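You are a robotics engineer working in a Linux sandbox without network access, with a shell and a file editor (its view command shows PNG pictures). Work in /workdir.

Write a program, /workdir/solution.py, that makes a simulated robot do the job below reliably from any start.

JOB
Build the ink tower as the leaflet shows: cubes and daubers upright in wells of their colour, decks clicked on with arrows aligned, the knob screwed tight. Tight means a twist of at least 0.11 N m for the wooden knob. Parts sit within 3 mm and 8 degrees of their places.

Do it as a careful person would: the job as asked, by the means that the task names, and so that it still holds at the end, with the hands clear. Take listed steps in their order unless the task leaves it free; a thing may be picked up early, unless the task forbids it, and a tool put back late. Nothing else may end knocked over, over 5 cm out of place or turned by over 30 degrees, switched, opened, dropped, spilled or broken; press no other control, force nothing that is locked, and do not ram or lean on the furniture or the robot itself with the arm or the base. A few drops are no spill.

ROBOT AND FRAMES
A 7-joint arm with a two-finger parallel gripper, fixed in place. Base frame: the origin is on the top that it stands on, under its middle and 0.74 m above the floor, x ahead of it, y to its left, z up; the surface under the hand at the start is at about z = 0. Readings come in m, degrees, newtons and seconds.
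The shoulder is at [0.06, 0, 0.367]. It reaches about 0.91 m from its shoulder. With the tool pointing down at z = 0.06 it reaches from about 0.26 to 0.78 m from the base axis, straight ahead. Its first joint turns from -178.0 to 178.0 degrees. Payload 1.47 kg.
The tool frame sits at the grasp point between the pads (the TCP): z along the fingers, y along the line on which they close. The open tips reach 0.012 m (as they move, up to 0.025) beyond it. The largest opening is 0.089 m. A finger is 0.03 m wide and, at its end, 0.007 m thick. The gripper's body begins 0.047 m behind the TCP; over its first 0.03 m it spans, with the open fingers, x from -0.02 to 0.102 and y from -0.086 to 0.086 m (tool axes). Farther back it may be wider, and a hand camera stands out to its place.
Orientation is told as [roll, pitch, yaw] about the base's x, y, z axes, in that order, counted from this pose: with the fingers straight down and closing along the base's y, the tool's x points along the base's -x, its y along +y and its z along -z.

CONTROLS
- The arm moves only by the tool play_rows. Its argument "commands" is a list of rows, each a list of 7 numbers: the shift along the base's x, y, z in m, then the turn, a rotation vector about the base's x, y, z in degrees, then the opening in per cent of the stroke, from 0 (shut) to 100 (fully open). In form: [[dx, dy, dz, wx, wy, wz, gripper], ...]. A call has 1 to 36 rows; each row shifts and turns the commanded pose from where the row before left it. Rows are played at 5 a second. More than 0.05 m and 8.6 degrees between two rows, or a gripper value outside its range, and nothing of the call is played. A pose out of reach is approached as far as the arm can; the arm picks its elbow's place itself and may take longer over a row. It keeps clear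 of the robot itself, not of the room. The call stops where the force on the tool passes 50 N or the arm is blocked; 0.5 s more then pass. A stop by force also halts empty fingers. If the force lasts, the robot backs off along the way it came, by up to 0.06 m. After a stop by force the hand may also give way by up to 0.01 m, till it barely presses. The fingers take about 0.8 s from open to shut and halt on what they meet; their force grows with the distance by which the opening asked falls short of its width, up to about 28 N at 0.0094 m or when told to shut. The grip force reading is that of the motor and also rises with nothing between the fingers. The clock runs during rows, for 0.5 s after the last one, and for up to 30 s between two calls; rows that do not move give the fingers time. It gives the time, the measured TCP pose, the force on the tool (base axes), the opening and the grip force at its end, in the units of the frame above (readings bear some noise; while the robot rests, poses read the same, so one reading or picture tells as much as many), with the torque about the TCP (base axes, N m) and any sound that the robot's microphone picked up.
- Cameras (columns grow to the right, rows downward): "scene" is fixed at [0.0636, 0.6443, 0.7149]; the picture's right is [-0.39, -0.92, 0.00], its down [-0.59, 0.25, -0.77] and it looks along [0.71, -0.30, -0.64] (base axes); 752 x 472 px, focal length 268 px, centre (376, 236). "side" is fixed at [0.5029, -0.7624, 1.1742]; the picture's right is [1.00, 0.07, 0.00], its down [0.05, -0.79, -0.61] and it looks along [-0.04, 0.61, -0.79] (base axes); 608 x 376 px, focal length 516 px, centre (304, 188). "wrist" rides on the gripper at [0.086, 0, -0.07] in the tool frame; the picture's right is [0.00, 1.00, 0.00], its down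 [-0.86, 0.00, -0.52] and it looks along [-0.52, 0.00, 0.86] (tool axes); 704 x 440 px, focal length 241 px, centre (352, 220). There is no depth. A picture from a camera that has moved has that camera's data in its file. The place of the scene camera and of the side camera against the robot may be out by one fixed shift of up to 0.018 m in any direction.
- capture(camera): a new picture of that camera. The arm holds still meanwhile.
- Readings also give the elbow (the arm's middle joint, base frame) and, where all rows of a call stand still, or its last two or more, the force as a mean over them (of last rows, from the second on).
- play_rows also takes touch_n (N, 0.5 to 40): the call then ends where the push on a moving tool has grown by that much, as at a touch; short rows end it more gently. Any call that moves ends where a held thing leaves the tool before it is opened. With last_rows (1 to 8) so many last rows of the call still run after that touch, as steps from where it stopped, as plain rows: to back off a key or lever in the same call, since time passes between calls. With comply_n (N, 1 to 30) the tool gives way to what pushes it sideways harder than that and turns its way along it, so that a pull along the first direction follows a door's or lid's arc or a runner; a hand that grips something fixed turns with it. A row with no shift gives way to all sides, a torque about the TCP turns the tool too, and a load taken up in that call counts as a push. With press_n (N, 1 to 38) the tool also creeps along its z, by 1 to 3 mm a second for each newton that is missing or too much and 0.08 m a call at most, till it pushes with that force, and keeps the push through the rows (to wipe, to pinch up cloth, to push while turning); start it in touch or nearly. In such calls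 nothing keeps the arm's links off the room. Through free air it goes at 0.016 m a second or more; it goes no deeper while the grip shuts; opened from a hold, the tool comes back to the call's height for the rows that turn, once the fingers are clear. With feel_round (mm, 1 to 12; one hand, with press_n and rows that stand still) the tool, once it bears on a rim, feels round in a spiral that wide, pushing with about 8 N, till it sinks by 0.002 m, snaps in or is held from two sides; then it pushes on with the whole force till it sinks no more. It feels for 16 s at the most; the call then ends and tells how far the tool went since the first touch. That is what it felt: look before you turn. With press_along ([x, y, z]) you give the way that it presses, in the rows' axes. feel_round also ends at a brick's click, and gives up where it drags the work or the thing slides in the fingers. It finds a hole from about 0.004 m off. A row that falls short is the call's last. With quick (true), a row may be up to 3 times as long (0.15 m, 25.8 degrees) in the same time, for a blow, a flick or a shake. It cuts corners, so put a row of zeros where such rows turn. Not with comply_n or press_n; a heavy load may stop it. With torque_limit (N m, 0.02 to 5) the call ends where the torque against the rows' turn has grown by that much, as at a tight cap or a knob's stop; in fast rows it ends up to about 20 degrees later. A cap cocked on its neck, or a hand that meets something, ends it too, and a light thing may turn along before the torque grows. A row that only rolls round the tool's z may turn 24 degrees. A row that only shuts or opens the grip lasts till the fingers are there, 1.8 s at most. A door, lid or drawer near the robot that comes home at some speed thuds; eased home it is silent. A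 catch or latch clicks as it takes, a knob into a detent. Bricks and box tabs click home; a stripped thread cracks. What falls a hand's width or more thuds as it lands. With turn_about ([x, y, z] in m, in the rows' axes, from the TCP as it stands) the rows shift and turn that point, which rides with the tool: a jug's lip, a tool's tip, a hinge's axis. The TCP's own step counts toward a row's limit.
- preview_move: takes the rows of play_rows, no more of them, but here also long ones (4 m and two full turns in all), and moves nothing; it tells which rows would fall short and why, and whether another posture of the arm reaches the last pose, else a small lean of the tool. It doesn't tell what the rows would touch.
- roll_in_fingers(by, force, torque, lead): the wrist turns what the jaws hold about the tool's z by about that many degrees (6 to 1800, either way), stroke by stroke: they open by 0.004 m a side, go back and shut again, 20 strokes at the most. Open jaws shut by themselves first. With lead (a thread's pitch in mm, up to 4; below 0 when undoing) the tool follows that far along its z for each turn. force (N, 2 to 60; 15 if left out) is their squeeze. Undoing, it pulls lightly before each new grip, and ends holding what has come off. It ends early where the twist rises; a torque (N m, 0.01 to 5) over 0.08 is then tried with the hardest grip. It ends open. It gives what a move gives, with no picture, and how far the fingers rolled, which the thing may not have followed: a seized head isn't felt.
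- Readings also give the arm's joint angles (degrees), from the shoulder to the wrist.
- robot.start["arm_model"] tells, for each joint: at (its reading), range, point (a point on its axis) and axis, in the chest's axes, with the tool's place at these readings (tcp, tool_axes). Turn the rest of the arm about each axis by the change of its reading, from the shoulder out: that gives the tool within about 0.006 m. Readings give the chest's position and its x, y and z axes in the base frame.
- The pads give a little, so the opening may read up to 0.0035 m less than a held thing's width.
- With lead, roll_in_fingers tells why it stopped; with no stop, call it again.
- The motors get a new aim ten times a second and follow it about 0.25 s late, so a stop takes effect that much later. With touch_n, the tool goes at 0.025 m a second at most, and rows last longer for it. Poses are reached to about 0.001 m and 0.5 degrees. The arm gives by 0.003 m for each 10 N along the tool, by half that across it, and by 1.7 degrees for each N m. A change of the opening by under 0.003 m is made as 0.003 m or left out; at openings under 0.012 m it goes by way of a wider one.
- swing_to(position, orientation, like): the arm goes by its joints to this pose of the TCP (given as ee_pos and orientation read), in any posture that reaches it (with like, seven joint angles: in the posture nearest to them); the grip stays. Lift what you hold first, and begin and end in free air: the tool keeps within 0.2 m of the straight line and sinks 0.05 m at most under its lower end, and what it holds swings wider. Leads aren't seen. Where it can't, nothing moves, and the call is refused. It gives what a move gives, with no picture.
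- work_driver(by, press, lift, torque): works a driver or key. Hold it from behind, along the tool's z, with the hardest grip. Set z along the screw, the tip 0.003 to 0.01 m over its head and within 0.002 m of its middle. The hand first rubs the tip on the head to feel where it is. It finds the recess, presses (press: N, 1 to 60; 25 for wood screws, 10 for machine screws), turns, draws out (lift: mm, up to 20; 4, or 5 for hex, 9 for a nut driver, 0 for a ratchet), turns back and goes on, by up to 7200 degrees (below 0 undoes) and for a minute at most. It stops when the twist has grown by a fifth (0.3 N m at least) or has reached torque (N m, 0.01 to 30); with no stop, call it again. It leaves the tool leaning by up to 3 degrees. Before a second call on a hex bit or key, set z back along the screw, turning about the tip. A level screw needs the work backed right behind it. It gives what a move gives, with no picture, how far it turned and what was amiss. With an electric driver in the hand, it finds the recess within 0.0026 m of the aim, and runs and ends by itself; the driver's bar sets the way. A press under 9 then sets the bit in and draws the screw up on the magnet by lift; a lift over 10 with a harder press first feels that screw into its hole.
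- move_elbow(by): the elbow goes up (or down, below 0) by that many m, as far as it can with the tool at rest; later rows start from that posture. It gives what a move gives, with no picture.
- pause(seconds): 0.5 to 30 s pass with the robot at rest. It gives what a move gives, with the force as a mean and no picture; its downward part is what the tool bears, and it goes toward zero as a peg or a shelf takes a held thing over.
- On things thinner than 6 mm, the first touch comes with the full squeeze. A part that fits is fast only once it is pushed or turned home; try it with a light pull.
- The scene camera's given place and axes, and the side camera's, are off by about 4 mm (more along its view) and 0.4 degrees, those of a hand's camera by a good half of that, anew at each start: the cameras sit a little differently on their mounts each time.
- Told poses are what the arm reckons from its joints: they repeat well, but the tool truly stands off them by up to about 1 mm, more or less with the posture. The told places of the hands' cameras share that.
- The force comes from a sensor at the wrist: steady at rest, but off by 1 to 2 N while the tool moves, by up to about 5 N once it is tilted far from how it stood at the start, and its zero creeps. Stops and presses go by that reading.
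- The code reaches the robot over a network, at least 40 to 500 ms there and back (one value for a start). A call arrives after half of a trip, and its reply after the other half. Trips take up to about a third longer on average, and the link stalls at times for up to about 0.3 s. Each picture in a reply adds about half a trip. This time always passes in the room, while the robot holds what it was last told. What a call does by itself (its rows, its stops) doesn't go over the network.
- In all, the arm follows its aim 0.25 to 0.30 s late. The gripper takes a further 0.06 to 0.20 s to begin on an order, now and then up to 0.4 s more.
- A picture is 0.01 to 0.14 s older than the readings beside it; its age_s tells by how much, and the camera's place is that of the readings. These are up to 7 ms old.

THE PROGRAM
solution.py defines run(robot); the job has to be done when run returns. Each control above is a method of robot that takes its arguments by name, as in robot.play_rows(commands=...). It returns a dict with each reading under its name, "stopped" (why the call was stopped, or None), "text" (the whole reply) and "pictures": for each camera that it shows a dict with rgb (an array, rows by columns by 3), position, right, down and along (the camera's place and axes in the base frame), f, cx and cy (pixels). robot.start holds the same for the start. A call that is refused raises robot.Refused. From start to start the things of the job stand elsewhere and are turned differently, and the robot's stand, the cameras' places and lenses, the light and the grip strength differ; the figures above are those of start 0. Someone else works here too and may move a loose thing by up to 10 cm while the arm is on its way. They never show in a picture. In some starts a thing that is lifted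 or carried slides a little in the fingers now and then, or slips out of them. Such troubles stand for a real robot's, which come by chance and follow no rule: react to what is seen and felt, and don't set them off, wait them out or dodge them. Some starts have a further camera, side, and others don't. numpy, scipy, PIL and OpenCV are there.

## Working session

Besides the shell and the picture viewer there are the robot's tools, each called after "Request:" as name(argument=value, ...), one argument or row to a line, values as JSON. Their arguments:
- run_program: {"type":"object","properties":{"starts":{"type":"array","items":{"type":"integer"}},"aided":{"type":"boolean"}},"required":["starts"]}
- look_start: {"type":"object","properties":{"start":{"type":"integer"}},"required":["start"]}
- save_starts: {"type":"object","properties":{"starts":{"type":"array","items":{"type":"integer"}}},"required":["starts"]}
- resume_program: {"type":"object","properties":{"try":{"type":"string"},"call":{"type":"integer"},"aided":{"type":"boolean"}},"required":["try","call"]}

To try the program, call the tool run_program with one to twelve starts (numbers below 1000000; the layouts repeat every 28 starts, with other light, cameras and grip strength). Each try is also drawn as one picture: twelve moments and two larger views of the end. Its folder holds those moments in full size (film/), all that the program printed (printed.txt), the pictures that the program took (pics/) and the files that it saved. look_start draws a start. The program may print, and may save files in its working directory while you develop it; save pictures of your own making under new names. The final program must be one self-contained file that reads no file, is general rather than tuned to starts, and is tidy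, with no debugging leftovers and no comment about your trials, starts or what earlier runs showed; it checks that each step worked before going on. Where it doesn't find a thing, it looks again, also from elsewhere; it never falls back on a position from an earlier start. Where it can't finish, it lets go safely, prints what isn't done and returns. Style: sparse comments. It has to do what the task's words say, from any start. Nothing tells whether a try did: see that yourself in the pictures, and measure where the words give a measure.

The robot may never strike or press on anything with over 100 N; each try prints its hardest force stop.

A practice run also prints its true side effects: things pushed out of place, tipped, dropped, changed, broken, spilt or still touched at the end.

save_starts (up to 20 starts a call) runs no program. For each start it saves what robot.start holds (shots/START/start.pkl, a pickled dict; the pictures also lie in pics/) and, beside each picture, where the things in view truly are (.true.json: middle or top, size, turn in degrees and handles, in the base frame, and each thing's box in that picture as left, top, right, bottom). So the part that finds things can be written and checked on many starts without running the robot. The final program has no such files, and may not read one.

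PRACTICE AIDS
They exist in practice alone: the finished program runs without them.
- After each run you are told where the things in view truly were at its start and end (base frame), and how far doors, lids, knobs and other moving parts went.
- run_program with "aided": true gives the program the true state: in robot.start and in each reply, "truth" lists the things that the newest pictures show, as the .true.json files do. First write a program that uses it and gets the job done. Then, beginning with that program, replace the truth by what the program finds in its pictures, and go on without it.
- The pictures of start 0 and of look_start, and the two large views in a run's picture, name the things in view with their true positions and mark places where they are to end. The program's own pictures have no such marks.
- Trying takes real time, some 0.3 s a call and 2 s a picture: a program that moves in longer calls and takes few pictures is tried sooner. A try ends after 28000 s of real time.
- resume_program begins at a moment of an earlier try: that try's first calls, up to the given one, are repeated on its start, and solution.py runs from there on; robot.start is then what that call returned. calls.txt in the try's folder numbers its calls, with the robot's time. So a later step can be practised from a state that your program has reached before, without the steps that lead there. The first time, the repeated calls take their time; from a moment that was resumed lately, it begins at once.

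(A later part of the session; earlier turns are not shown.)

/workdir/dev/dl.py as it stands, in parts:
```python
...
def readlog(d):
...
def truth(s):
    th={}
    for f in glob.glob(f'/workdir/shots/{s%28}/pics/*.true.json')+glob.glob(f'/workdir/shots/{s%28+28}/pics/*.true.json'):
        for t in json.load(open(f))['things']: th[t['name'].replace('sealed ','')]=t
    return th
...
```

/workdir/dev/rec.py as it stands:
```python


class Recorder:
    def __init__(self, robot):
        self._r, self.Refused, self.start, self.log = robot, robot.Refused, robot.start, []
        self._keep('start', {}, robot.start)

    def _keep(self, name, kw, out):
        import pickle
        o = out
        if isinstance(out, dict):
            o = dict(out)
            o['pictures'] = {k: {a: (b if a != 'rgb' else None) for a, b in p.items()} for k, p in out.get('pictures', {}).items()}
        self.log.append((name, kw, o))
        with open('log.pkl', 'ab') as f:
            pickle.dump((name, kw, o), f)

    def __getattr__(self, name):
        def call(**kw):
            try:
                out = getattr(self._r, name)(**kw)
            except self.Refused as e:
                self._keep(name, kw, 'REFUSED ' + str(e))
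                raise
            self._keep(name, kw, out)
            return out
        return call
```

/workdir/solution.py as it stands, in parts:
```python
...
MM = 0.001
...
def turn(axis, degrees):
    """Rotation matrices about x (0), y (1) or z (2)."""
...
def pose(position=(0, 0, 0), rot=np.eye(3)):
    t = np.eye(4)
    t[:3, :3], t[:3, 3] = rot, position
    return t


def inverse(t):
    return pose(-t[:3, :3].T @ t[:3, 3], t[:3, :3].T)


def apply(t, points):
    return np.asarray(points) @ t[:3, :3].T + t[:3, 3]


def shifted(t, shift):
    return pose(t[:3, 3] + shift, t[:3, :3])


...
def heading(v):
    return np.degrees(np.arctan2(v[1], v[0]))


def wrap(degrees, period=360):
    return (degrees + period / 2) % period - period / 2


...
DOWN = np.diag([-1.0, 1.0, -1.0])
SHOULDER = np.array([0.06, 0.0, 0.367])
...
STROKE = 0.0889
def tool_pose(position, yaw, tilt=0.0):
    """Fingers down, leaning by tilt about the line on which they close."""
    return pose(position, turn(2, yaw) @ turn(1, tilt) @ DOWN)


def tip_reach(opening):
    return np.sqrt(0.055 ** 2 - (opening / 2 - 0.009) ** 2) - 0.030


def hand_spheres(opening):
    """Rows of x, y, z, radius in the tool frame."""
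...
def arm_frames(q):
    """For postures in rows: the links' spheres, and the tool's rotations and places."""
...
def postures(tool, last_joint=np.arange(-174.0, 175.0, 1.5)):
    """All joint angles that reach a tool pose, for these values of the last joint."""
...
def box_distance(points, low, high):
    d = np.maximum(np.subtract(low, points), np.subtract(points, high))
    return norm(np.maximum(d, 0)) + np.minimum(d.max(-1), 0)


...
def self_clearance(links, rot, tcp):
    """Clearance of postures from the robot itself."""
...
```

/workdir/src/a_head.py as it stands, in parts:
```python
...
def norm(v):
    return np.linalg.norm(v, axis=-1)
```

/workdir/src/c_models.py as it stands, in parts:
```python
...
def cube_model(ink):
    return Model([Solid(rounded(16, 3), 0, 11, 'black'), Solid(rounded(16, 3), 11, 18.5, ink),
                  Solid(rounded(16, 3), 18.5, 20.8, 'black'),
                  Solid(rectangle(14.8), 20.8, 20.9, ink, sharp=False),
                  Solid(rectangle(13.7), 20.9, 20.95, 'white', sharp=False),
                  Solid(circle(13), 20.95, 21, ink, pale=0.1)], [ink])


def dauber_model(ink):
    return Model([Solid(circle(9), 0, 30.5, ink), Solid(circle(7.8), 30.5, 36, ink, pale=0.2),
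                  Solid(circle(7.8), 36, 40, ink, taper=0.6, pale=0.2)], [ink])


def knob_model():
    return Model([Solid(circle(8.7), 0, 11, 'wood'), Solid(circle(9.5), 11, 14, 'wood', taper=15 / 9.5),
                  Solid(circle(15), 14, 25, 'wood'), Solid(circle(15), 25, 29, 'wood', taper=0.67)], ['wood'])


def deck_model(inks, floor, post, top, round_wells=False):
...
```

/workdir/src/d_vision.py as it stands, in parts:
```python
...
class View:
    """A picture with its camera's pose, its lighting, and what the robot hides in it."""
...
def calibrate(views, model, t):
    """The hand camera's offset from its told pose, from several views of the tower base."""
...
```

View /workdir/m.png

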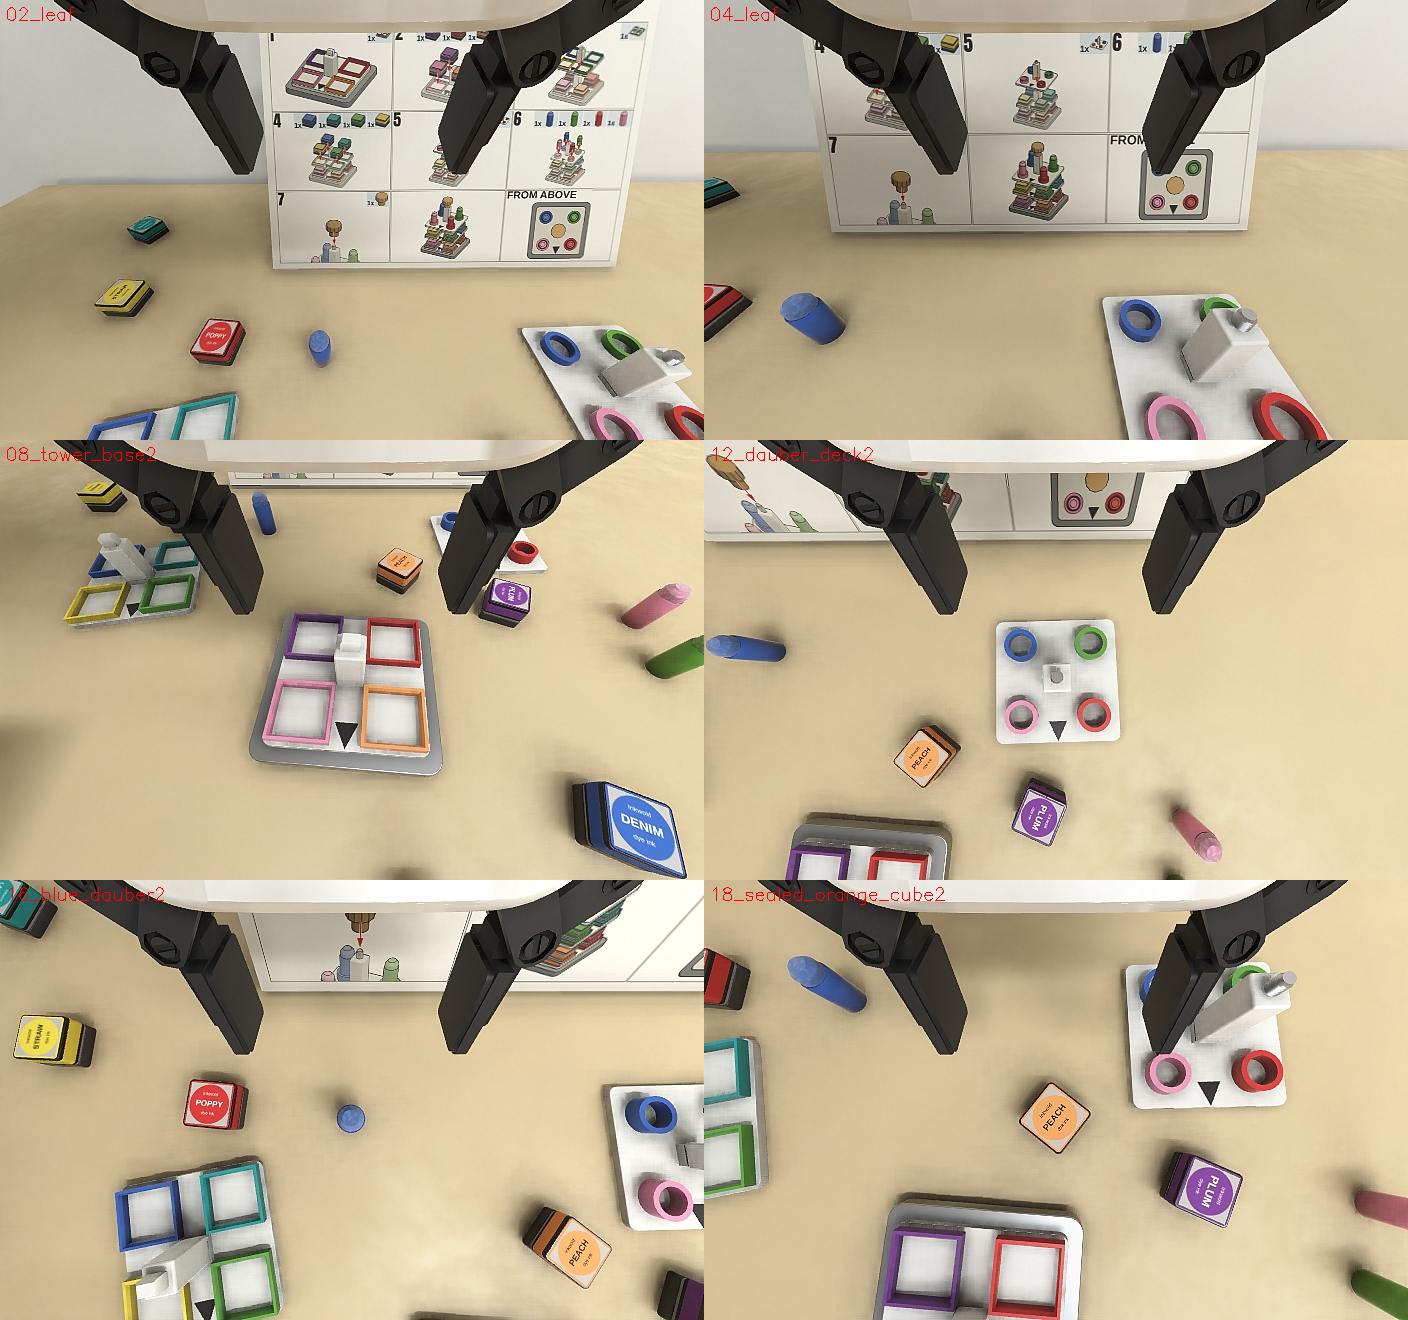

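```bash
cd /workdir/dev; cat > /tmp/a.py <<'E'
import sys; sys.path.insert(0,'/workdir/dev')
from dl import *
for s in range(28):
    T=truth(s); r={n:np.hypot(t['centre'][0]-.06,t['centre'][1]) for n,t in T.items() if n!='leaflet'}
    P={n:np.array(t['centre'][:2]) for n,t in T.items() if n!='leaflet'}
    rad=lambda n:.06 if 'base' in n else .05 if 'deck' in n else .016 if 'cube' in n or 'knob' in n else .009
    gap=min(np.linalg.norm(P[a]-P[b])-rad(a)-rad(b) for a in P for b in P if a<b)
    print(s,len(r),'base %.2f'%r['tower base'],'gap %.3f'%gap,'leaf' if 'leaflet' in T else '    ',[(n,round(v,2)) for n,v in r.items() if v<.19 or v>.71])
E
python /tmp/a.py | sed "s/np.float64//g; s/[()',]//g"
```

```text
0 16 base 0.30 gap 0.030      [yellow cube 0.15 wooden knob 0.73]
1 16 base 0.39 gap 0.029      [orange cube 0.77 blue dauber 0.18 wooden knob 0.74]
2 16 base 0.33 gap 0.031      [pink cube 0.12]
3 16 base 0.28 gap 0.028      []
4 16 base 0.24 gap 0.023      [yellow cube 0.18 teal cube 0.15]
5 16 base 0.31 gap 0.028      [teal cube 0.17]
6 16 base 0.34 gap 0.035      [red dauber 0.1 wooden knob 0.75]
7 16 base 0.33 gap 0.030      [teal cube 0.12]
8 16 base 0.36 gap 0.029      [green cube 0.8 blue cube 0.73]
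9 16 base 0.36 gap 0.030      [orange cube 0.8 green cube 0.77 blue cube 0.76]
10 16 base 0.23 gap 0.021      []
11 16 base 0.24 gap 0.042      [yellow cube 0.73 blue cube 0.17 blue dauber 0.74]
12 15 base 0.32 gap 0.037 leaf [purple cube 0.14 pink dauber 0.77]
13 16 base 0.42 gap 0.046      [pink cube 0.71 red cube 0.74 green dauber 0.18]
14 16 base 0.33 gap 0.034      [teal cube 0.15]
15 16 base 0.45 gap 0.025      [red cube 0.8 purple cube 0.82 yellow cube 0.76 blue cube 0.18]
16 16 base 0.28 gap 0.036      [teal cube 0.18 red dauber 0.13]
17 16 base 0.33 gap 0.027      [red dauber 0.16 green dauber 0.75]
18 16 base 0.41 gap 0.030      [red cube 0.16 blue cube 0.76 pink dauber 0.73 cube deck 0.19]
19 16 base 0.30 gap 0.032      [red dauber 0.12 dauber deck 0.76]
20 16 base 0.29 gap 0.028      [red cube 0.8 yellow cube 0.72 red dauber 0.75 green dauber 0.11]
21 16 base 0.31 gap 0.028      [yellow cube 0.16]
22 16 base 0.35 gap 0.040      [red cube 0.72 teal cube 0.76 blue cube 0.13]
23 16 base 0.41 gap 0.025      [pink cube 0.19]
24 16 base 0.38 gap 0.043      [pink cube 0.18 purple cube 0.17]
25 16 base 0.39 gap 0.035      [yellow cube 0.18 dauber deck 0.84]
26 16 base 0.33 gap 0.037      [orange cube 0.71 teal cube 0.13 blue cube 0.78]
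27 16 base 0.31 gap 0.030      [purple cube 0.17 blue cube 0.73 pink dauber 0.76]
```

```bash
cd /workdir; cat > dev/t2.py <<'E'


import time
def run(robot):
    robot = Recorder(robot); t0 = time.time()
    np.set_printoptions(precision=2, suppress=True, linewidth=200)
    F = open('my.txt', 'w')
    def P(*a): print(*a, file=F, flush=True)
    T = {t['name'].replace('sealed ', ''): t for t in robot.start['truth']}
    M = {'tower base': deck_model(['pink', 'orange', 'red', 'purple'], 14, 50, 59), 'cube deck': deck_model(['yellow', 'green', 'teal', 'blue'], 4, 40, 49),
         'dauber deck': deck_model(['pink', 'red', 'green', 'blue'], 4, 56, 66, True), 'wooden knob': knob_model()}
    for i in INKS: M[i + ' cube'] = cube_model(i)
    for i in ('pink', 'red', 'green', 'blue'): M[i + ' dauber'] = dauber_model(i)
    W = {n: pose((*T[n]['centre'][:2], 0), turn(2, T[n]['yaw'])) for n in M}
    class S: pass
    S.grip = 100; S.C = np.eye(4)
    def read(r):
        S.r = r; S.tool = pose(r['ee_pos'], Rotation.from_euler('xyz', r['orientation'], degrees=True).as_matrix() @ DOWN)
        S.q = np.array(r['joint angles']); S.w = r['width']; return r
    read(robot.start)
    def brief(tag): P('   ', tag, 'p', S.tool[:3, 3] * 1000, 'f', S.r['ft_force'], 'tq', S.r['wrist_torque'], 'w', S.w, S.r['finger_force'], 't', S.r['time'], 'stop', S.r['stopped'], '|', S.r['text'].split('time:')[0].replace('\n', ' ')[:400], [l for l in S.r['text'].split('\n') if 'sound' in l or 'heard' in l])
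    def best(tool):
        q = postures(tool)
        if not len(q): return 1e9, None
        links, rot, tcp = arm_frames(q)
        c = abs(q[:, 2]) + .3 * abs(q[:, 4]) + 3000 * np.maximum(.03 - self_clearance(links, rot, tcp), 0) + .1 * abs(q - S.q).sum(1) + abs(wrap(q[:, 0] - heading(tool[:3, 3] - SHOULDER)))
        return c.min(), q[c.argmin()]
    def swing(tool):
        o = Rotation.from_matrix(tool[:3, :3] @ DOWN).as_euler('xyz', degrees=True)
        read(robot.swing_to(position=tool[:3, 3].tolist(), orientation=o.tolist(), like=best(tool)[1].tolist()))
    def move(goal, step=.03, grip=None, **kw):
        if grip is not None: S.grip = grip
        d = goal[:3, 3] - S.tool[:3, 3]; w = Rotation.from_matrix(goal[:3, :3] @ S.tool[:3, :3].T).as_rotvec(degrees=True)
        n = int(min(36, max(1, np.ceil(norm(d) / step), np.ceil(norm(w) / 8))))
        read(robot.play_rows(commands=[[*map(float, d / n), *map(float, w / n), float(S.grip)]] * n, **kw))
    def still(n=1, grip=None, **kw):
        if grip is not None: S.grip = grip
        read(robot.play_rows(commands=[[0, 0, 0, 0, 0, 0, float(S.grip)]] * n, **kw))
    def look(): return View(robot.capture(camera='wrist')['pictures']['wrist'], S.C, S.tool, S.w)
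    def others(n): return [(M[k], W[k]) for k in M if k != n]
    def clear(tool, opening, skip):
        b = hand_spheres(opening); p = apply(tool, b[:, :3]); d = 1
        for k in M:
            if k != skip:
                l = apply(inverse(W[k]), p)
                for s in M[k].solids: d = min(d, (box_distance(l, s.low, s.high) - b[:, 3]).min())
        return d
    p = S.tool[:3, 3]
    move(shifted(S.tool, (0, 0, max(0, .3 - p[2]))))
    b = W['tower base'][:3, 3]; az = heading(b - SHOULDER)
    ds = (50, 137, 223, 310) if S.q[6] > 0 else (310, 223, 137, 50)
    V = []
    for d, z in zip(ds, (.2, .1, .17, .1)):
        swing(tool_pose((b[0], b[1], z), az + d)); V.append(look())
    S.C, W['tower base'] = calibrate(V, M['tower base'], W['tower base'])
    P('C', S.C[:3, 3] * 1000, 'base', W['tower base'][:3, 3] * 1000)
    for i in range(3): still(); brief('zero')
    jobs = []
    for lv, z, nxt, kind in (('tower base', 14, 'cube deck', 'cube'), ('cube deck', 4, 'dauber deck', 'cube'), ('dauber deck', 4, 'wooden knob', 'dauber')):
        jobs += [(i + ' ' + kind, lv, (*c * WELL_PITCH, z * MM)) for i, c in zip(M[lv].inks, CORNERS)]
        jobs += [(nxt, lv, (0, 0, {'tower base': .05, 'cube deck': .04, 'dauber deck': .056}[lv]))]
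    for n, lv, at in jobs:
        kind = n.split()[-1]; P('==', n, len(robot.log))
        wd, tipz = {'cube': (.032, .0085), 'dauber': (.018, .014), 'deck': (.0175, .019 if 'cube' in n else .03), 'knob': (.03, .012)}[kind]
        op = wd + .018 if kind != 'deck' else wd + .012
        gz = tipz + tip_reach(wd); pick = None
        for a in (np.arange(4) * 90 if kind in ('cube', 'deck') else np.arange(8) * 45):
            g = W[n] @ tool_pose((0, 0, gz), a)
            c1 = best(g)[0] + 3e4 * max(0, .006 - clear(g, op, n))
            for y in ([0] if kind == 'deck' else np.arange(4) * 90):
                goal = W[lv] @ pose(at, turn(2, y - (a if kind in ('dauber', 'knob') else 0)))
                e = goal @ tool_pose((0, 0, gz), a)
                c = c1 + best(e)[0] + abs(wrap(heading(-e[:3, 0]) - heading(e[:3, 3] - SHOULDER) - 180)) * .2
                if pick is None or c < pick[0]: pick = (c, a, inverse(W[lv]) @ goal)
        _, a, rel = pick; G = tool_pose((0, 0, gz), a); g = W[n] @ G
        top = max(.11, W[lv][2, 3] + .066 + .07)
        swing(pose((g[0, 3], g[1, 3], max(top, S.tool[2, 3])), g[:3, :3]))
        move(shifted(g, (0, 0, .045)), grip=100)
        v = look(); t, sh = v.fit(M[n], W[n], (5, 5, .3, 0, 0, 10 if kind in ('cube', 'deck') else 0), others(n))
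        P('    hover', (t[:3, 3] - W[n][:3, 3]) * 1000, wrap(heading(t[:3, 0]) - heading(W[n][:3, 0])), sh)
        t[2, 3] = 0; W[n] = t; g = t @ G
        still(grip=op / STROKE * 100)
        move(g, .02); brief('down')
        look()
        still(grip=0); still(2); brief('shut')
        H = inverse(S.tool) @ W[n]
        v = look(); t, sh = v.fit(M[n], S.tool @ H, (3, 1, .3, 0, 0, 1 if kind in ('cube', 'deck') else 0), others(n), axes=S.tool[:3, :3])
        P('    held', (inverse(S.tool) @ t)[:3, 3] * 1000, H[:3, 3] * 1000, sh)
        move(pose((g[0, 3], g[1, 3], top), g[:3, :3])); brief('lift')
        e = W[lv] @ rel @ G
        swing(pose((e[0, 3], e[1, 3], top), e[:3, :3]))
        h = {'cube': .012, 'dauber': .015, 'deck': .014, 'knob': .015}[kind]
        move(shifted(e, (0, 0, h + .03))); look()
        move(shifted(e, (0, 0, h))); brief('above')
        W[n] = S.tool @ H; v = look()
        t, sh = v.fit(M[n], W[n], (3, 1, .3, 0, 0, 1 if kind in ('cube', 'deck') else 0), others(n), axes=S.tool[:3, :3]); H = inverse(S.tool) @ t; W[n] = t
        t2, sh2 = v.fit(M[lv], W[lv], (2, 2, .5, 0, 0, 2), others(lv))
        P('    held', H[:3, 3] * 1000, sh, 'level', (t2[:3, 3] - W[lv][:3, 3]) * 1000, wrap(heading(t2[:3, 0]) - heading(W[lv][:3, 0])), sh2)
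        goal = t2 @ rel
        e = pose(S.tool[:3, 3] + goal[:3, 3] - t[:3, 3], e[:3, :3])
        move(shifted(e, (0, 0, h - .002))); P('    err', (S.tool[:3, 3] - e[:3, 3]) * 1000)
        move(shifted(e, (0, 0, -.003)), .002, touch_n=4); brief('touch'); P('    err', (S.tool[:3, 3] - e[:3, 3]) * 1000)
        still(2); brief('still')
        if S.tool[2, 3] - e[2, 3] > .0015:
            look()
            still(4, press_n=(25 if kind == 'deck' else 9), feel_round=3); brief('feel'); P('    err', (S.tool[:3, 3] - e[:3, 3]) * 1000)
        W[n] = W[lv] @ rel
        look()
        if kind == 'knob':
            P(S.r['text'])
            for k in range(2):
                read(robot.roll_in_fingers(by=900, force=20, torque=.15, lead=1.25)); P(S.r['text']); look()
            break
        if kind == 'deck': P(S.r['text'])
        still(grip=(wd + .008) / STROKE * 100); brief('open')
        move(pose((e[0, 3], e[1, 3], max(top, e[2, 3] + .06)), S.tool[:3, :3]))
        look()
    move(shifted(S.tool, (0, 0, .08)))
    P('real', time.time() - t0)
E
cat src/*.py dev/rec.py dev/t2.py > solution.py; python -c "import solution"
```

```text
(no output)
```

Request:
run_program(
  starts=[3],
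  aided=true,
)

```text
start 3: the program crashed; ended at 482 s after 261 calls; force stops 0; side effects: tower dauber pink is still touched; picture: runs/006_start3/film.png
truly, at the start (base frame, m): tower base middle [0.327, -0.081, 0.03], turned -98.0 degrees; sealed pink cube middle [0.27, 0.305, 0.011], turned -121.0 degrees; sealed orange cube middle [0.485, -0.121, 0.011], turned 54.0 degrees; sealed red cube middle [0.175, 0.356, 0.011], turned 13.0 degrees; sealed purple cube middle [0.23, 0.113, 0.011], turned -78.0 degrees; sealed yellow cube middle [0.26, 0.167, 0.011], turned -37.0 degrees; sealed green cube middle [0.744, -0.153, 0.011], turned -105.0 degrees; sealed teal cube middle [0.377, 0.233, 0.011], turned 123.0 degrees; sealed blue cube middle [0.69, -0.027, 0.011], turned 118.0 degrees; pink dauber middle [0.456, -0.309, 0.02], turned 30.0 degrees; red dauber middle [0.227, 0.214, 0.02], turned -153.0 degrees; green dauber middle [0.645, -0.156, 0.02], turned 34.0 degrees; blue dauber middle [0.417, 0.268, 0.02], turned -18.0 degrees; cube deck middle [0.432, 0.06, 0.025], turned -79.0 degrees; dauber deck middle [0.576, -0.064, 0.033], turned -38.0 degrees; wooden knob middle [0.663, -0.25, 0.015], turned -17.0 degrees
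truly, at the end (base frame, m): tower base middle [0.324, -0.078, 0.03], turned -96.0 degrees; sealed pink cube middle [0.298, -0.046, 0.026], turned -96.0 degrees; sealed orange cube middle [0.292, -0.104, 0.026], turned 84.0 degrees; sealed red cube middle [0.349, -0.11, 0.026], turned -96.0 degrees; sealed purple cube middle [0.356, -0.052, 0.026], turned -97.0 degrees; sealed yellow cube middle [0.299, -0.046, 0.067], turned -97.0 degrees; sealed green cube middle [0.291, -0.103, 0.067], turned -97.0 degrees; sealed teal cube middle [0.349, -0.11, 0.067], turned 82.0 degrees; sealed blue cube middle [0.356, -0.053, 0.067], turned 83.0 degrees; pink dauber middle [0.457, -0.308, 0.207], turned 30.0 degrees; red dauber middle [0.227, 0.214, 0.02], turned -153.0 degrees; green dauber middle [0.645, -0.156, 0.02], turned 34.0 degrees; blue dauber middle [0.417, 0.268, 0.02], turned -18.0 degrees; cube deck middle [0.324, -0.078, 0.076], turned -97.0 degrees; dauber deck middle [0.324, -0.078, 0.125], turned -97.0 degrees; wooden knob middle [0.663, -0.25, 0.015], turned -17.0 degrees
Traceback (most recent call last):
  File "solution.py", line 671, in run
    swing(pose((e[0, 3], e[1, 3], top), e[:3, :3]))
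    ~~~~~^^^^^^^^^^^^^^^^^^^^^^^^^^^^^^^^^^^^^^^^^^
  File "solution.py", line 610, in swing
    read(robot.swing_to(position=tool[:3, 3].tolist(), orientation=o.tolist(), like=best(tool)[1].tolist()))
         ~~~~~~~~~~~~~~^^^^^^^^^^^^^^^^^^^^^^^^^^^^^^^^^^^^^^^^^^^^^^^^^^^^^^^^^^^^^^^^^^^^^^^^^^^^^^^^^^^^
  File "solution.py", line 574, in call
    out = getattr(self._r, name)(**kw)
Refused: it found no way there; nothing moved
```

```bash
cd /workdir; cut -c1-260 runs/006_start3/my.txt | sed 's/ stop None//; s/| *\[\]//' | head -150
```

```text
C [-0.27  1.72 -3.92] base [325.21 -80.26   0.  ]
    zero p [327.  -81.4  99.7] f [-0.4, 0.1, -0.1] tq [-0.02, -0.07, 0.0] w 0.0888 0.1 t 18.1 
    zero p [327.1 -81.4  99.7] f [-0.4, 0.2, -0.2] tq [-0.03, -0.06, 0.0] w 0.0888 0.0 t 19.3 
    zero p [327.  -81.4  99.7] f [-0.4, 0.1, -0.2] tq [-0.02, -0.06, 0.0] w 0.0888 0.0 t 20.6 
== pink cube 13
    hover [-1.53  0.02 -0.17] 0.03573577407937023 0.7791411042944786
    down p [268.6 305.7  32.9] f [-0.1, 0.4, 0.4] tq [-0.05, -0.02, 0.0] w 0.0499 0.1 t 31.1 
    shut p [268.4 305.1  33.4] f [-0.7, 0.1, 0.4] tq [0.0, -0.1, 0.0] w 0.032 28.1 t 35.4 
    held [ 0.45  0.3  33.44] [-0.07  0.03 33.4 ] 0.6136363636363636
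    lift p [268.1 305.1 136.9] f [-0.3, 0.2, -0.3] tq [-0.03, -0.03, 0.0] w 0.032 27.7 t 38.1 
    above p [300.8 -48.2  59.5] f [-0.3, 0.0, -0.1] tq [0.01, -0.04, 0.0] w 0.032 28.0 t 45.0 
    held [ 0.2  -0.13 33.37] 0.5648854961832062 level [-0.86  0.32 -0.53] 0.03460794296131553 0.8247619047619048
    err [0.82 0.46 9.46]
    touch p [300.3 -48.   48.5] f [0.1, -0.3, 0.0] tq [-0.02, -0.07, 0.01] w 0.032 28.0 t 50.0 stop stopped in row 7: the force on the tool changed by as much as was asked; the commanded pose now lies on the row's line, as far along as the tool got 
    err [0.92 0.06 1.66]
    still p [300.3 -48.   48.5] f [0.1, -0.1, -0.3] tq [0.0, -0.05, 0.01] w 0.032 27.8 t 51.6 
    feel p [295.4 -45.7  48.3] f [2.4, -2.5, 5.2] tq [-0.1, -0.11, 0.05] w 0.032 27.7 t 70.1 
    err [-3.98  2.36  1.46]
    open p [295.3 -45.8  48.3] f [-0.1, 0.4, -0.1] tq [-0.06, -0.02, 0.0] w 0.04 0.0 t 73.0 
== orange cube 37
    hover [-1.11  0.74 -0.23] -0.21311197614539878 0.8641975308641975
    down p [ 484.1 -120.5   33.4] f [-0.2, 0.6, 0.0] tq [-0.08, -0.03, 0.0] w 0.0504 0.0 t 84.3 
    shut p [ 483.9 -120.5   33.6] f [-0.2, 0.3, 0.2] tq [-0.05, -0.03, 0.0] w 0.032 27.8 t 88.3 
    held [ 0.62  0.67 33.66] [-0.21  0.04 33.6 ] 0.5606060606060606
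    lift p [ 483.6 -119.9  135.6] f [0.0, 0.0, -0.5] tq [0.0, -0.01, 0.0] w 0.032 27.6 t 91.0 
    above p [ 292.9 -104.6   58.6] f [-0.1, 0.2, 0.0] tq [-0.02, 0.0, 0.0] w 0.032 27.2 t 96.7 
    held [ 0.07 -0.22 33.57] 0.5190839694656488 level [ 1.2   0.61 -0.26] 0.2430307312232003 0.3739669421487603
    err [ 0.35 -0.87 10.6 ]
    touch p [ 294.8 -105.3   54.6] f [-0.6, 0.6, 1.0] tq [-0.02, -0.03, 0.01] w 0.032 28.1 t 101.3 stop stopped in row 4: the force on the tool changed by as much as was asked; the commanded pose now lies on the row's line, as far along as the tool got 
    err [ 0.55 -0.77  7.3 ]
    still p [ 294.8 -105.3   54.6] f [-0.4, 0.4, 0.6] tq [-0.01, -0.03, 0.0] w 0.032 27.9 t 102.9 
    feel p [ 289.1 -103.9   48.4] f [0.5, 0.1, 0.7] tq [0.0, -0.05, -0.01] w 0.032 27.7 t 117.5 stop stopped in row 4: it sank and bears again, or is held from two sides; the commanded pose is now the measured one 
    err [-5.15  0.63  1.1 ]
    open p [ 289.1 -104.1   48.4] f [-0.1, 0.1, -0.2] tq [-0.01, -0.01, 0.0] w 0.04 0.2 t 120.0 
== red cube 61
    hover [-1.68  0.31 -0.25] 0.2800531635738537 0.9141104294478528
    down p [173.1 356.6  32.7] f [-0.2, 0.3, -0.1] tq [-0.04, -0.02, 0.01] w 0.0499 0.2 t 132.2 
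    shut p [173.  356.3  32.8] f [-0.2, 0.2, 0.0] tq [-0.04, -0.02, 0.0] w 0.032 28.0 t 136.3 
    held [-0.01 -1.18 32.94] [-0.12  0.26 32.8 ] 0.706766917293233
    lift p [173.3 356.5 136.2] f [-0.1, 0.2, -0.4] tq [-0.03, -0.01, -0.01] w 0.032 28.6 t 139.0 
    above p [ 349.6 -112.2   59.1] f [0.1, 0.1, -0.2] tq [-0.01, 0.02, 0.0] w 0.032 27.4 t 146.0 
    held [-1.92 -0.04 32.91] 0.6923076923076923 level [-3.85  1.05 -0.62] 0.5076906271687847 0.7268518518518519
    err [-0.37  0.09  9.51]
    touch p [ 348.7 -111.6   47.8] f [0.0, -0.1, 0.3] tq [-0.01, 0.02, 0.0] w 0.032 28.0 t 150.9 stop stopped in row 7: the force on the tool changed by as much as was asked; the commanded pose now lies on the row's line, as far along as the tool got 
    err [ 0.63 -0.21  1.51]
    still p [ 348.7 -111.5   47.8] f [0.0, -0.2, 0.2] tq [0.01, 0.02, 0.0] w 0.032 28.2 t 152.4 
    feel p [ 348.7 -110.7   47.6] f [2.2, 0.8, 10.9] tq [0.16, 0.0, -0.06] w 0.032 28.0 t 170.8 
    err [0.63 0.69 1.31]
    open p [ 348.6 -110.6   47.7] f [-0.1, 0.1, -0.3] tq [-0.02, 0.0, -0.01] w 0.04 0.0 t 173.5 
== purple cube 85
    hover [-1.22  0.26 -0.24] 1.0697366850006915 0.6687116564417178
    down p [229.6 113.7  32.6] f [0.1, 0.0, 0.0] tq [0.01, 0.03, -0.01] w 0.0496 0.1 t 186.3 
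    shut p [229.4 113.7  32.9] f [-0.1, 0.2, 0.3] tq [-0.03, 0.0, 0.0] w 0.032 28.4 t 190.5 
    held [-0.48 -0.2  33.07] [-0.59  0.46 32.9 ] 0.7557251908396947
    lift p [228.8 113.2 136.3] f [-0.2, 0.4, -0.3] tq [-0.06, -0.03, -0.01] w 0.032 27.8 t 193.7 
    above p [358.1 -54.7  59. ] f [-0.2, 0.1, -0.3] tq [-0.02, -0.03, 0.0] w 0.032 27.8 t 200.4 
    held [-0.75  0.17 33.02] 0.7769230769230769 level [-0.06  0.63 -0.17] 2.7531273260938462 0.25
    err [-0.13 -1.22 10.05]
    touch p [356.1 -53.5  52.7] f [-1.3, 0.2, 0.5] tq [-0.01, 0.0, 0.01] w 0.032 27.8 t 204.9 stop stopped in row 5: the force on the tool changed by as much as was asked; the commanded pose now lies on the row's line, as far along as the tool got 
    err [-0.73 -0.22  5.85]
    still p [356.1 -53.5  52.7] f [-1.0, 0.3, 0.6] tq [-0.02, 0.01, 0.01] w 0.032 28.5 t 206.5 
    feel p [355.  -50.1  48.2] f [-0.9, 5.4, 0.6] tq [0.13, 0.0, 0.06] w 0.032 27.9 t 214.8 stop stopped in row 4: it sank and bears again, or is held from two sides; the commanded pose is now the measured one 
    err [-1.83  3.18  1.35]
    open p [355.2 -50.1  48.1] f [-0.2, 0.1, -0.1] tq [-0.01, -0.02, 0.0] w 0.04 0.0 t 217.7 
== cube deck 109
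    hover [-2.18 -0.29 -0.21] 0.2844945738751221 0.8415672913117547
    down p [430.5  58.8  44.1] f [0.1, 0.4, -0.1] tq [-0.05, 0.03, 0.0] w 0.0296 0.0 t 228.4 
    shut p [430.1  59.2  44.6] f [-0.3, 0.6, 0.4] tq [0.02, 0.0, -0.01] w 0.0179 27.8 t 232.5 
    held [-0.73 -0.3  45.18] [-0.1  -0.56 44.6 ] 0.7574257425742574
    lift p [429.6  59.6 136.4] f [0.1, 0.3, -0.7] tq [-0.03, 0.02, -0.01] w 0.0179 27.8 t 235.6 
    above p [324.8 -80.9 107.4] f [-0.5, 0.4, -0.9] tq [-0.05, -0.04, 0.0] w 0.0179 27.8 t 242.3 
    held [-0.61 -0.25 45.05] 0.782258064516129 level [-1.33 -0.74 -0.  ] 2.048485344767414 0.16666666666666666
    err [ 0.45  0.43 12.65]
    touch p [325.2 -82.1 103.7] f [0.1, 0.0, -0.2] tq [0.0, 0.02, 0.0] w 0.0179 27.8 t 246.7 stop stopped in row 5: the force on the tool changed by as much as was asked; the commanded pose now lies on the row's line, as far along as the tool got 
    err [ 0.75 -0.77  8.65]
    still p [324.4 -81.6 103.5] f [0.2, -0.1, -0.2] tq [-0.01, 0.03, 0.0] w 0.0179 28.2 t 248.2 
    feel p [322.6 -75.3  95.7] f [-0.5, -0.3, 2.7] tq [0.02, -0.07, -0.02] w 0.0179 27.6 t 256.8 stop stopped in row 4: it sank and bears again, or is held from two sides; the commanded pose is now the measured one |  ['heard: snap']
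    err [-1.85  6.03  0.65]
time: 256.8
ee_pos: [0.3226, -0.0753, 0.0957]
orientation: [-0.1, -0.3, 172.6]
ft_force: [-0.5, -0.3, 2.7]
mean force: [-1.61, 0.63, 8.34]
wrist_torque: [0.02, -0.07, -0.02]
width: 0.0179
finger_force: 27.6
joint angles: [-15.9, -0.7, -0.1, 168.3, 0.2, 12.7, -8.8]
elbow: [0.1071, -0.0131, 0.661]
joints allow a turn about the tool's z of: [180.0, -160.0]
the tool went since the first touch: [-0.0019, 0.0065, -0.008]
chest position: [0.0001, 0.0, 0.367]
chest axes: [[1.0, 0.0, 0.0], [0.0, 1.0, 0.0], [0.0, 0.0, 1.0]]
heard: snap
stopped in row 4: it sank and bears again, or is held from two sides; the commanded pose is now the measured one
    open p [322.5 -75.3  95.6] f [-0.1, 0.1, -0.2] tq [-0.01, -0.01, 0.0] w 0.0253 0.1 t 259.1 
== yellow cube 133
    hover [-1.43  0.07 -0.25] -0.09812894701508412 0.8888888888888888
    down p [258.9 166.8  33. ] f [-0.3, 0.7, -0.3] tq [-0.1, -0.04, 0.0] w 0.0499 0.0 t 269.9 
    shut p [259.  167.3  33.2] f [0.0, 0.3, -0.1] tq [-0.04, 0.01, 0.0] w 0.032 28.0 t 273.9 
    held [-0.2  -1.37 33.43] [-0.33 -0.15 33.2 ] 0.6090225563909775
    lift p [257.  167.  186.2] f [-0.3, 0.4, -0.7] tq [-0.06, -0.04, -0.01] w 0.032 28.2 t 277.2 
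    above p [301.  -47.9  98.8] f [-0.2, 0.3, -0.4] tq [-0.04, -0.02, 0.0] w 0.032 28.2 t 283.6 
    held [-1.31 -0.28 33.2 ] 0.5384615384615384 level [ 1.05 -0.17  0.03] 0.14745614129805062 0.08669354838709678
    err [-0.85  0.19 10.27]
    touch p [302.1 -48.9  95.2] f [-1.8, 0.8, 0.2] tq [-0.03, 0.0, -0.02] w 0.032 28.2 t 287.9 stop stopped in row 3: the force on the tool changed by as much as was asked; the commanded pose now lies on the row's line, as far along as the tool got 
    err [-0.75 -0.11  7.97]
    still p [302.1 -49.   95.2] f [-2.8, 1.4, 0.8] tq [0.0, 0.0, -0.02] w 0.032 27.9 t 289.4 
    feel p [298.8 -45.8  89.2] f [-0.3, 0.0, 0.7] tq [0.0, 0.02, 0.0] w 0.032 27.7 t 298.4 stop stopped in row 4: it sank and bears again, or is held from two sides; the commanded pose is now the measured one 
    err [-4.05  2.99  1.97]
    open p [298.8 -45.8  89.1] f [-0.1, 0.3, -0.5] tq [-0.04, 0.0, 0.0] w 0.04 0.1 t 300.8 
== green cube 157
    hover [-1.75  0.18 -0.28] -0.4542402158159575 0.8765432098765432
    down p [ 742.5 -152.7   33.5] f [0.1, 0.4, -0.1] tq [-0.06, 0.01, 0.0] w 0.0499 0.1 t 313.7 
    shut p [ 742.5 -152.6   33.1] f [-0.2, 0.4, 0.1] tq [-0.06, -0.02, 0.0] w 0.032 28.1 t 317.5 
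    held [ 1.13  0.23 33.26] [-0.29  0.16 33.1 ] 0.6412213740458015
    lift p [ 742.7 -152.6  186. ] f [0.0, 0.5, -0.5] tq [-0.07, 0.01, 0.0] w 0.032 27.3 t 320.9 
    above p [ 293.7 -104.9   99.8] f [-0.1, 0.3, -0.6] tq [-0.04, 0.01, 0.0] w 0.032 28.1 t 328.0 
    held [ 0.82  0.07 33.18] 0.6412213740458015 level [-0.83  1.67  1.03] 0.8167414210616926 0.37250554323725055
    err [-0.12 -0.83 10.5 ]
    touch p [ 292.2 -103.2   95.2] f [-0.3, 0.3, 0.4] tq [-0.03, 0.0, 0.0] w 0.032 27.5 t 332.4 stop stopped in row 4: the force on the tool changed by as much as was asked; the commanded pose now lies on the row's line, as far along as the tool got 
    err [0.48 0.07 7.  ]
    still p [ 292.3 -103.3   95.3] f [-0.1, 0.5, 0.1] tq [-0.06, -0.01, 0.0] w 0.032 27.8 t 333.9 
    feel p [ 289.4 -102.5   89.1] f [0.1, 0.2, 1.3] tq [-0.13, -0.09, -0.03] w 0.032 28.1 t 339.8 stop stopped in row 4: it sank and bears again, or is held from two sides; the commanded pose is now the measured one 
    err [-2.32  0.77  0.9 ]
    open p [ 289.3 -102.5   89.1] f [-0.3, 0.7, -0.1] tq [-0.1, -0.03, -0.01] w 0.04 0.0 t 342.3 
== teal cube 181
    hover [-1.02  0.2  -0.23] 0.05696843878428126 0.8957055214723927
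    down p [375.7 232.5  33.1] f [-0.1, 0.3, 0.0] tq [-0.04, 0.0, -0.01] w 0.0499 0.0 t 355.2 
    shut p [375.6 232.3  33.3] f [0.0, 0.4, 0.4] tq [-0.06, 0.02, -0.01] w 0.032 28.2 t 359.5 
    held [ 0.39 -1.23 33.51] [ 0.7 -0.6 33.3] 0.7045454545454546
    lift p [375.5 234.2 185.4] f [-0.1, 0.5, -0.4] tq [-0.08, 0.0, -0.01] w 0.032 27.6 t 362.8 
    above p [ 349.3 -113.1   99.5] f [-0.2, 0.7, -0.5] tq [-0.09, -0.01, 0.0] w 0.032 27.8 t 369.8 
    held [ 0.19 -0.39 33.39] 0.71875 level [-2.45  2.31  0.31] 0.44342106105318635 0.6428571428571429
    err [0.14 0.13 9.4 ]
    touch p [ 348.3 -109.9   89.2] f [-0.1, 0.6, 0.3] tq [-0.08, -0.02, 0.0] w 0.032 28.7 t 374.6 stop stopped in row 7: the force on the tool changed by as much as was asked; the commanded pose now lies on the row's line, as far along as the tool got 
    err [0.94 0.33 1.5 ]
    still p [ 348.2 -109.9   89.2] f [0.0, 0.5, 0.2] tq [-0.07, -0.01, -0.01] w 0.032 27.8 t 376.1 
    open p [ 348.2 -109.9   89.1] f [-0.4, 0.5, 0.1] tq [-0.07, -0.05, 0.0] w 0.04 0.1 t 378.4 
== blue cube 203
    hover [-0.81  0.42 -0.24] -0.565237492101403 0.808641975308642
    down p [689.7 -26.8  33.1] f [-0.1, 0.0, 0.4] tq [-0.01, -0.05, -0.04] w 0.0496 0.1 t 391.1 
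    shut p [689.7 -26.4  33.2] f [-0.3, 0.4, 0.0] tq [-0.06, -0.02, 0.0] w 0.032 28.2 t 395.2 
    held [-0.2  -0.61 33.41] [-0.71  0.04 33.2 ] 0.6287878787878788
    lift p [688.2 -26.6 185.6] f [-0.1, 0.4, -0.4] tq [-0.05, 0.0, -0.01] w 0.032 27.6 t 398.5 
    above p [358.2 -55.8  99.1] f [-0.4, 0.6, -0.5] tq [-0.09, -0.03, 0.0] w 0.032 27.5 t 405.0 
    held [-0.19  0.2  33.3 ] 0.7033898305084746 level [-1.8   1.05  0.16] -1.7914981684403983 0.3032258064516129
    err [-0.17 -0.23 10.34]
    touch p [356.5 -55.4  95.3] f [0.1, 0.6, 0.5] tq [-0.12, -0.01, 0.0] w 0.032 28.0 t 409.4 stop stopped in row 3: the force on the tool changed by as much as was asked; the commanded pose now lies on the row's line, as far along as the tool got 
    err [-0.17 -0.03  7.84]
    still p [356.4 -55.3  95.3] f [-0.2, 0.7, 0.4] tq [-0.12, -0.02, 0.0] w 0.032 27.9 t 410.8 
```

```bash
cd /workdir; cut -c1-200 runs/006_start3/my.txt | sed 's/ stop None//; s/| *\[\]//' | tail -n +151 | grep -v "^[a-z]"; tail -4 runs/006_start3/calls.txt | cut -c1-400; python - <<'E'
import sys; sys.path.insert(0,'dev')
from dl import *
L=readlog('runs/006_start3')
print([ (i,o['pictures']['wrist']['file'][-13:-10]) for i,(n,k,o) in enumerate(L) if n=='capture'])
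print(L[-1]); print(L[-2][2]['joint angles'],L[-2][2]['ee_pos'],L[-2][2]['orientation'])
print([l[2]['text'] for l in L if l[0]=='play_rows' and 'press_n' in l[1]][0])
E
```

```text
    feel p [355.1 -52.6  89.2] f [0.9, 0.6, 0.6] tq [-0.09, -0.02, 0.01] w 0.032 28.0 t 416.6 stop stopped in row 4: it sank and bears again, or is held from two sides; the commanded pose is now the m
    err [-1.57  2.77  1.74]
    open p [355.1 -52.6  89.1] f [0.0, 0.6, -0.1] tq [-0.08, 0.02, 0.0] w 0.04 0.1 t 418.9 
== dauber deck 227
    hover [-1.61  0.39  0.21] -0.43399010339493316 0.8024948024948025
    down p [574.2 -63.9  55.2] f [-0.2, 0.8, -0.3] tq [-0.12, 0.0, -0.01] w 0.0296 0.0 t 431.3 
    shut p [574.3 -63.7  55.1] f [-0.3, 0.6, -0.4] tq [-0.09, -0.05, 0.0] w 0.0179 28.0 t 435.4 
    held [-0.2  -1.47 55.18] [-0.26  0.12 55.1 ] 0.6212121212121212
    lift p [573.9 -63.2 185.7] f [-0.3, 0.4, -0.9] tq [-0.05, -0.02, 0.0] w 0.0179 27.8 t 438.4 
    above p [326.2 -80.6 158.7] f [-0.3, 0.5, -0.8] tq [-0.08, -0.03, -0.01] w 0.0179 28.2 t 444.1 
    held [-0.78 -0.12 55.26] 0.7019867549668874 level [-2.5   2.37 -0.01] -0.23812569472275413 0.4875
    err [-0.21 -0.45 12.15]
    touch p [323.2 -77.5 148.9] f [-0.4, 0.7, 0.5] tq [-0.08, -0.04, 0.0] w 0.0179 27.9 t 449.4 stop stopped in row 7: the force on the tool changed by as much as was asked; the commanded pose now lie
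    err [-0.41  0.25  3.65]
    still p [323.3 -77.5 148.9] f [-0.4, 0.4, 0.2] tq [-0.06, -0.08, 0.0] w 0.0179 27.8 t 450.8 
    feel p [323.  -78.1 147.3] f [-0.4, 2.4, -0.3] tq [-0.32, -0.04, -0.01] w 0.0179 27.7 t 458.3 stop stopped in row 4: it sank and bears again, or is held from two sides; the commanded pose is now t
    err [-0.61 -0.35  2.05]
    open p [323.1 -78.6 147.3] f [-0.3, 0.4, -0.2] tq [-0.05, -0.03, -0.01] w 0.0253 0.2 t 461.1 
== pink dauber 251
    hover [ 0.32  0.45 -0.05] -3.126388037344441e-13 0.5352112676056338
    down p [ 457.  -309.2   38.5] f [-0.2, 0.5, -0.6] tq [-0.06, -0.02, 0.01] w 0.0365 0.0 t 473.9 
    shut p [ 456.3 -309.    38.8] f [0.0, 0.6, -0.4] tq [-0.08, 0.02, 0.0] w 0.0176 27.4 t 477.9 
    held [-0.3  -1.14 38.8 ] [-0.17 -0.71 38.8 ] 0.3055555555555556
    lift p [ 456.3 -308.2  225.7] f [-0.1, 0.5, -0.4] tq [-0.07, -0.01, 0.0] w 0.0176 27.7 t 481.4 
257 476.5 s play_rows
258 477.9 s play_rows
259 478.5 s capture
260 481.4 s play_rows
[(3, '003'), (5, '006'), (7, '008'), (9, '011'), (15, '019'), (18, '022'), (21, '026'), (25, '031'), (27, '034'), (31, '039'), (33, '042'), (36, '045'), (39, '049'), (42, '053'), (45, '057'), (49, '062'), (51, '064'), (55, '069'), (57, '072'), (60, '075'), (63, '079'), (66, '082'), (69, '086'), (73, '091'), (75, '093'), (79, '098'), (81, '101'), (84, '104'), (87, '108'), (90, '111'), (93, '115'), (97, '119'), (99, '121'), (103, '126'), (105, '129'), (108, '132'), (111, '135'), (114, '139'), (117, '142'), (121, '147'), (123, '149'), (127, '153'), (129, '156'), (132, '159'), (135, '162'), (138, '165'), (141, '169'), (145, '173'), (147, '175'), (151, '180'), (153, '182'), (156, '186'), (159, '189'), (162, '192'), (165, '195'), (169, '200'), (171, '202'), (175, '206'), (177, '209'), (180, '212'), (183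, '215'), (186, '218'), (189, '222'), (193, '226'), (195, '228'), (199, '232'), (202, '236'), (205, '239'), (208, '242'), (211, '245'), (215, '250'), (217, '252'), (221, '256'), (223, '258'), (226, '262'), (229, '265'), (232, '268'), (235, '271'), (239, '275'), (241, '278'), (245, '282'), (247, '284'), (250, '287'), (253, '291'), (256, '294'), (259, '297')]
('swing_to', {'position': [0.30067451600172834, -0.04810646218104693, 0.226], 'orientation': [0.0, 0.0, 172.33954299568825], 'like': [-62.72983418611389, -60.43822140775316, 53.13406740481277, 164.5648497838919, 47.64980099876815, 70.3253195127447, -42.0]}, 'REFUSED it found no way there; nothing moved')
[-38.1, 13.2, 0.3, 118.1, 0.0, 48.7, -22.9] [0.4563, -0.3082, 0.2257] [-0.1, 0.0, 165.0]
time: 70.1
ee_pos: [0.2954, -0.0457, 0.0483]
orientation: [0.3, 0.3, 172.9]
ft_force: [2.4, -2.5, 5.2]
mean force: [-0.57, 0.34, 7.07]
wrist_torque: [-0.1, -0.11, 0.05]
width: 0.032
finger_force: 27.7
joint angles: [-9.7, 12.2, -0.7, 172.5, 1.1, -5.0, -4.3]
elbow: [0.1709, -0.0201, 0.642]
joints allow a turn about the tool's z of: [240.0, -230.0]
the tool went since the first touch: [-0.0046, 0.0026, 0.0001]
chest position: [0.0001, 0.0, 0.367]
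chest axes: [[1.0, 0.0, 0.0001], [0.0, 1.0, 0.0], [-0.0001, 0.0, 1.0]]
```

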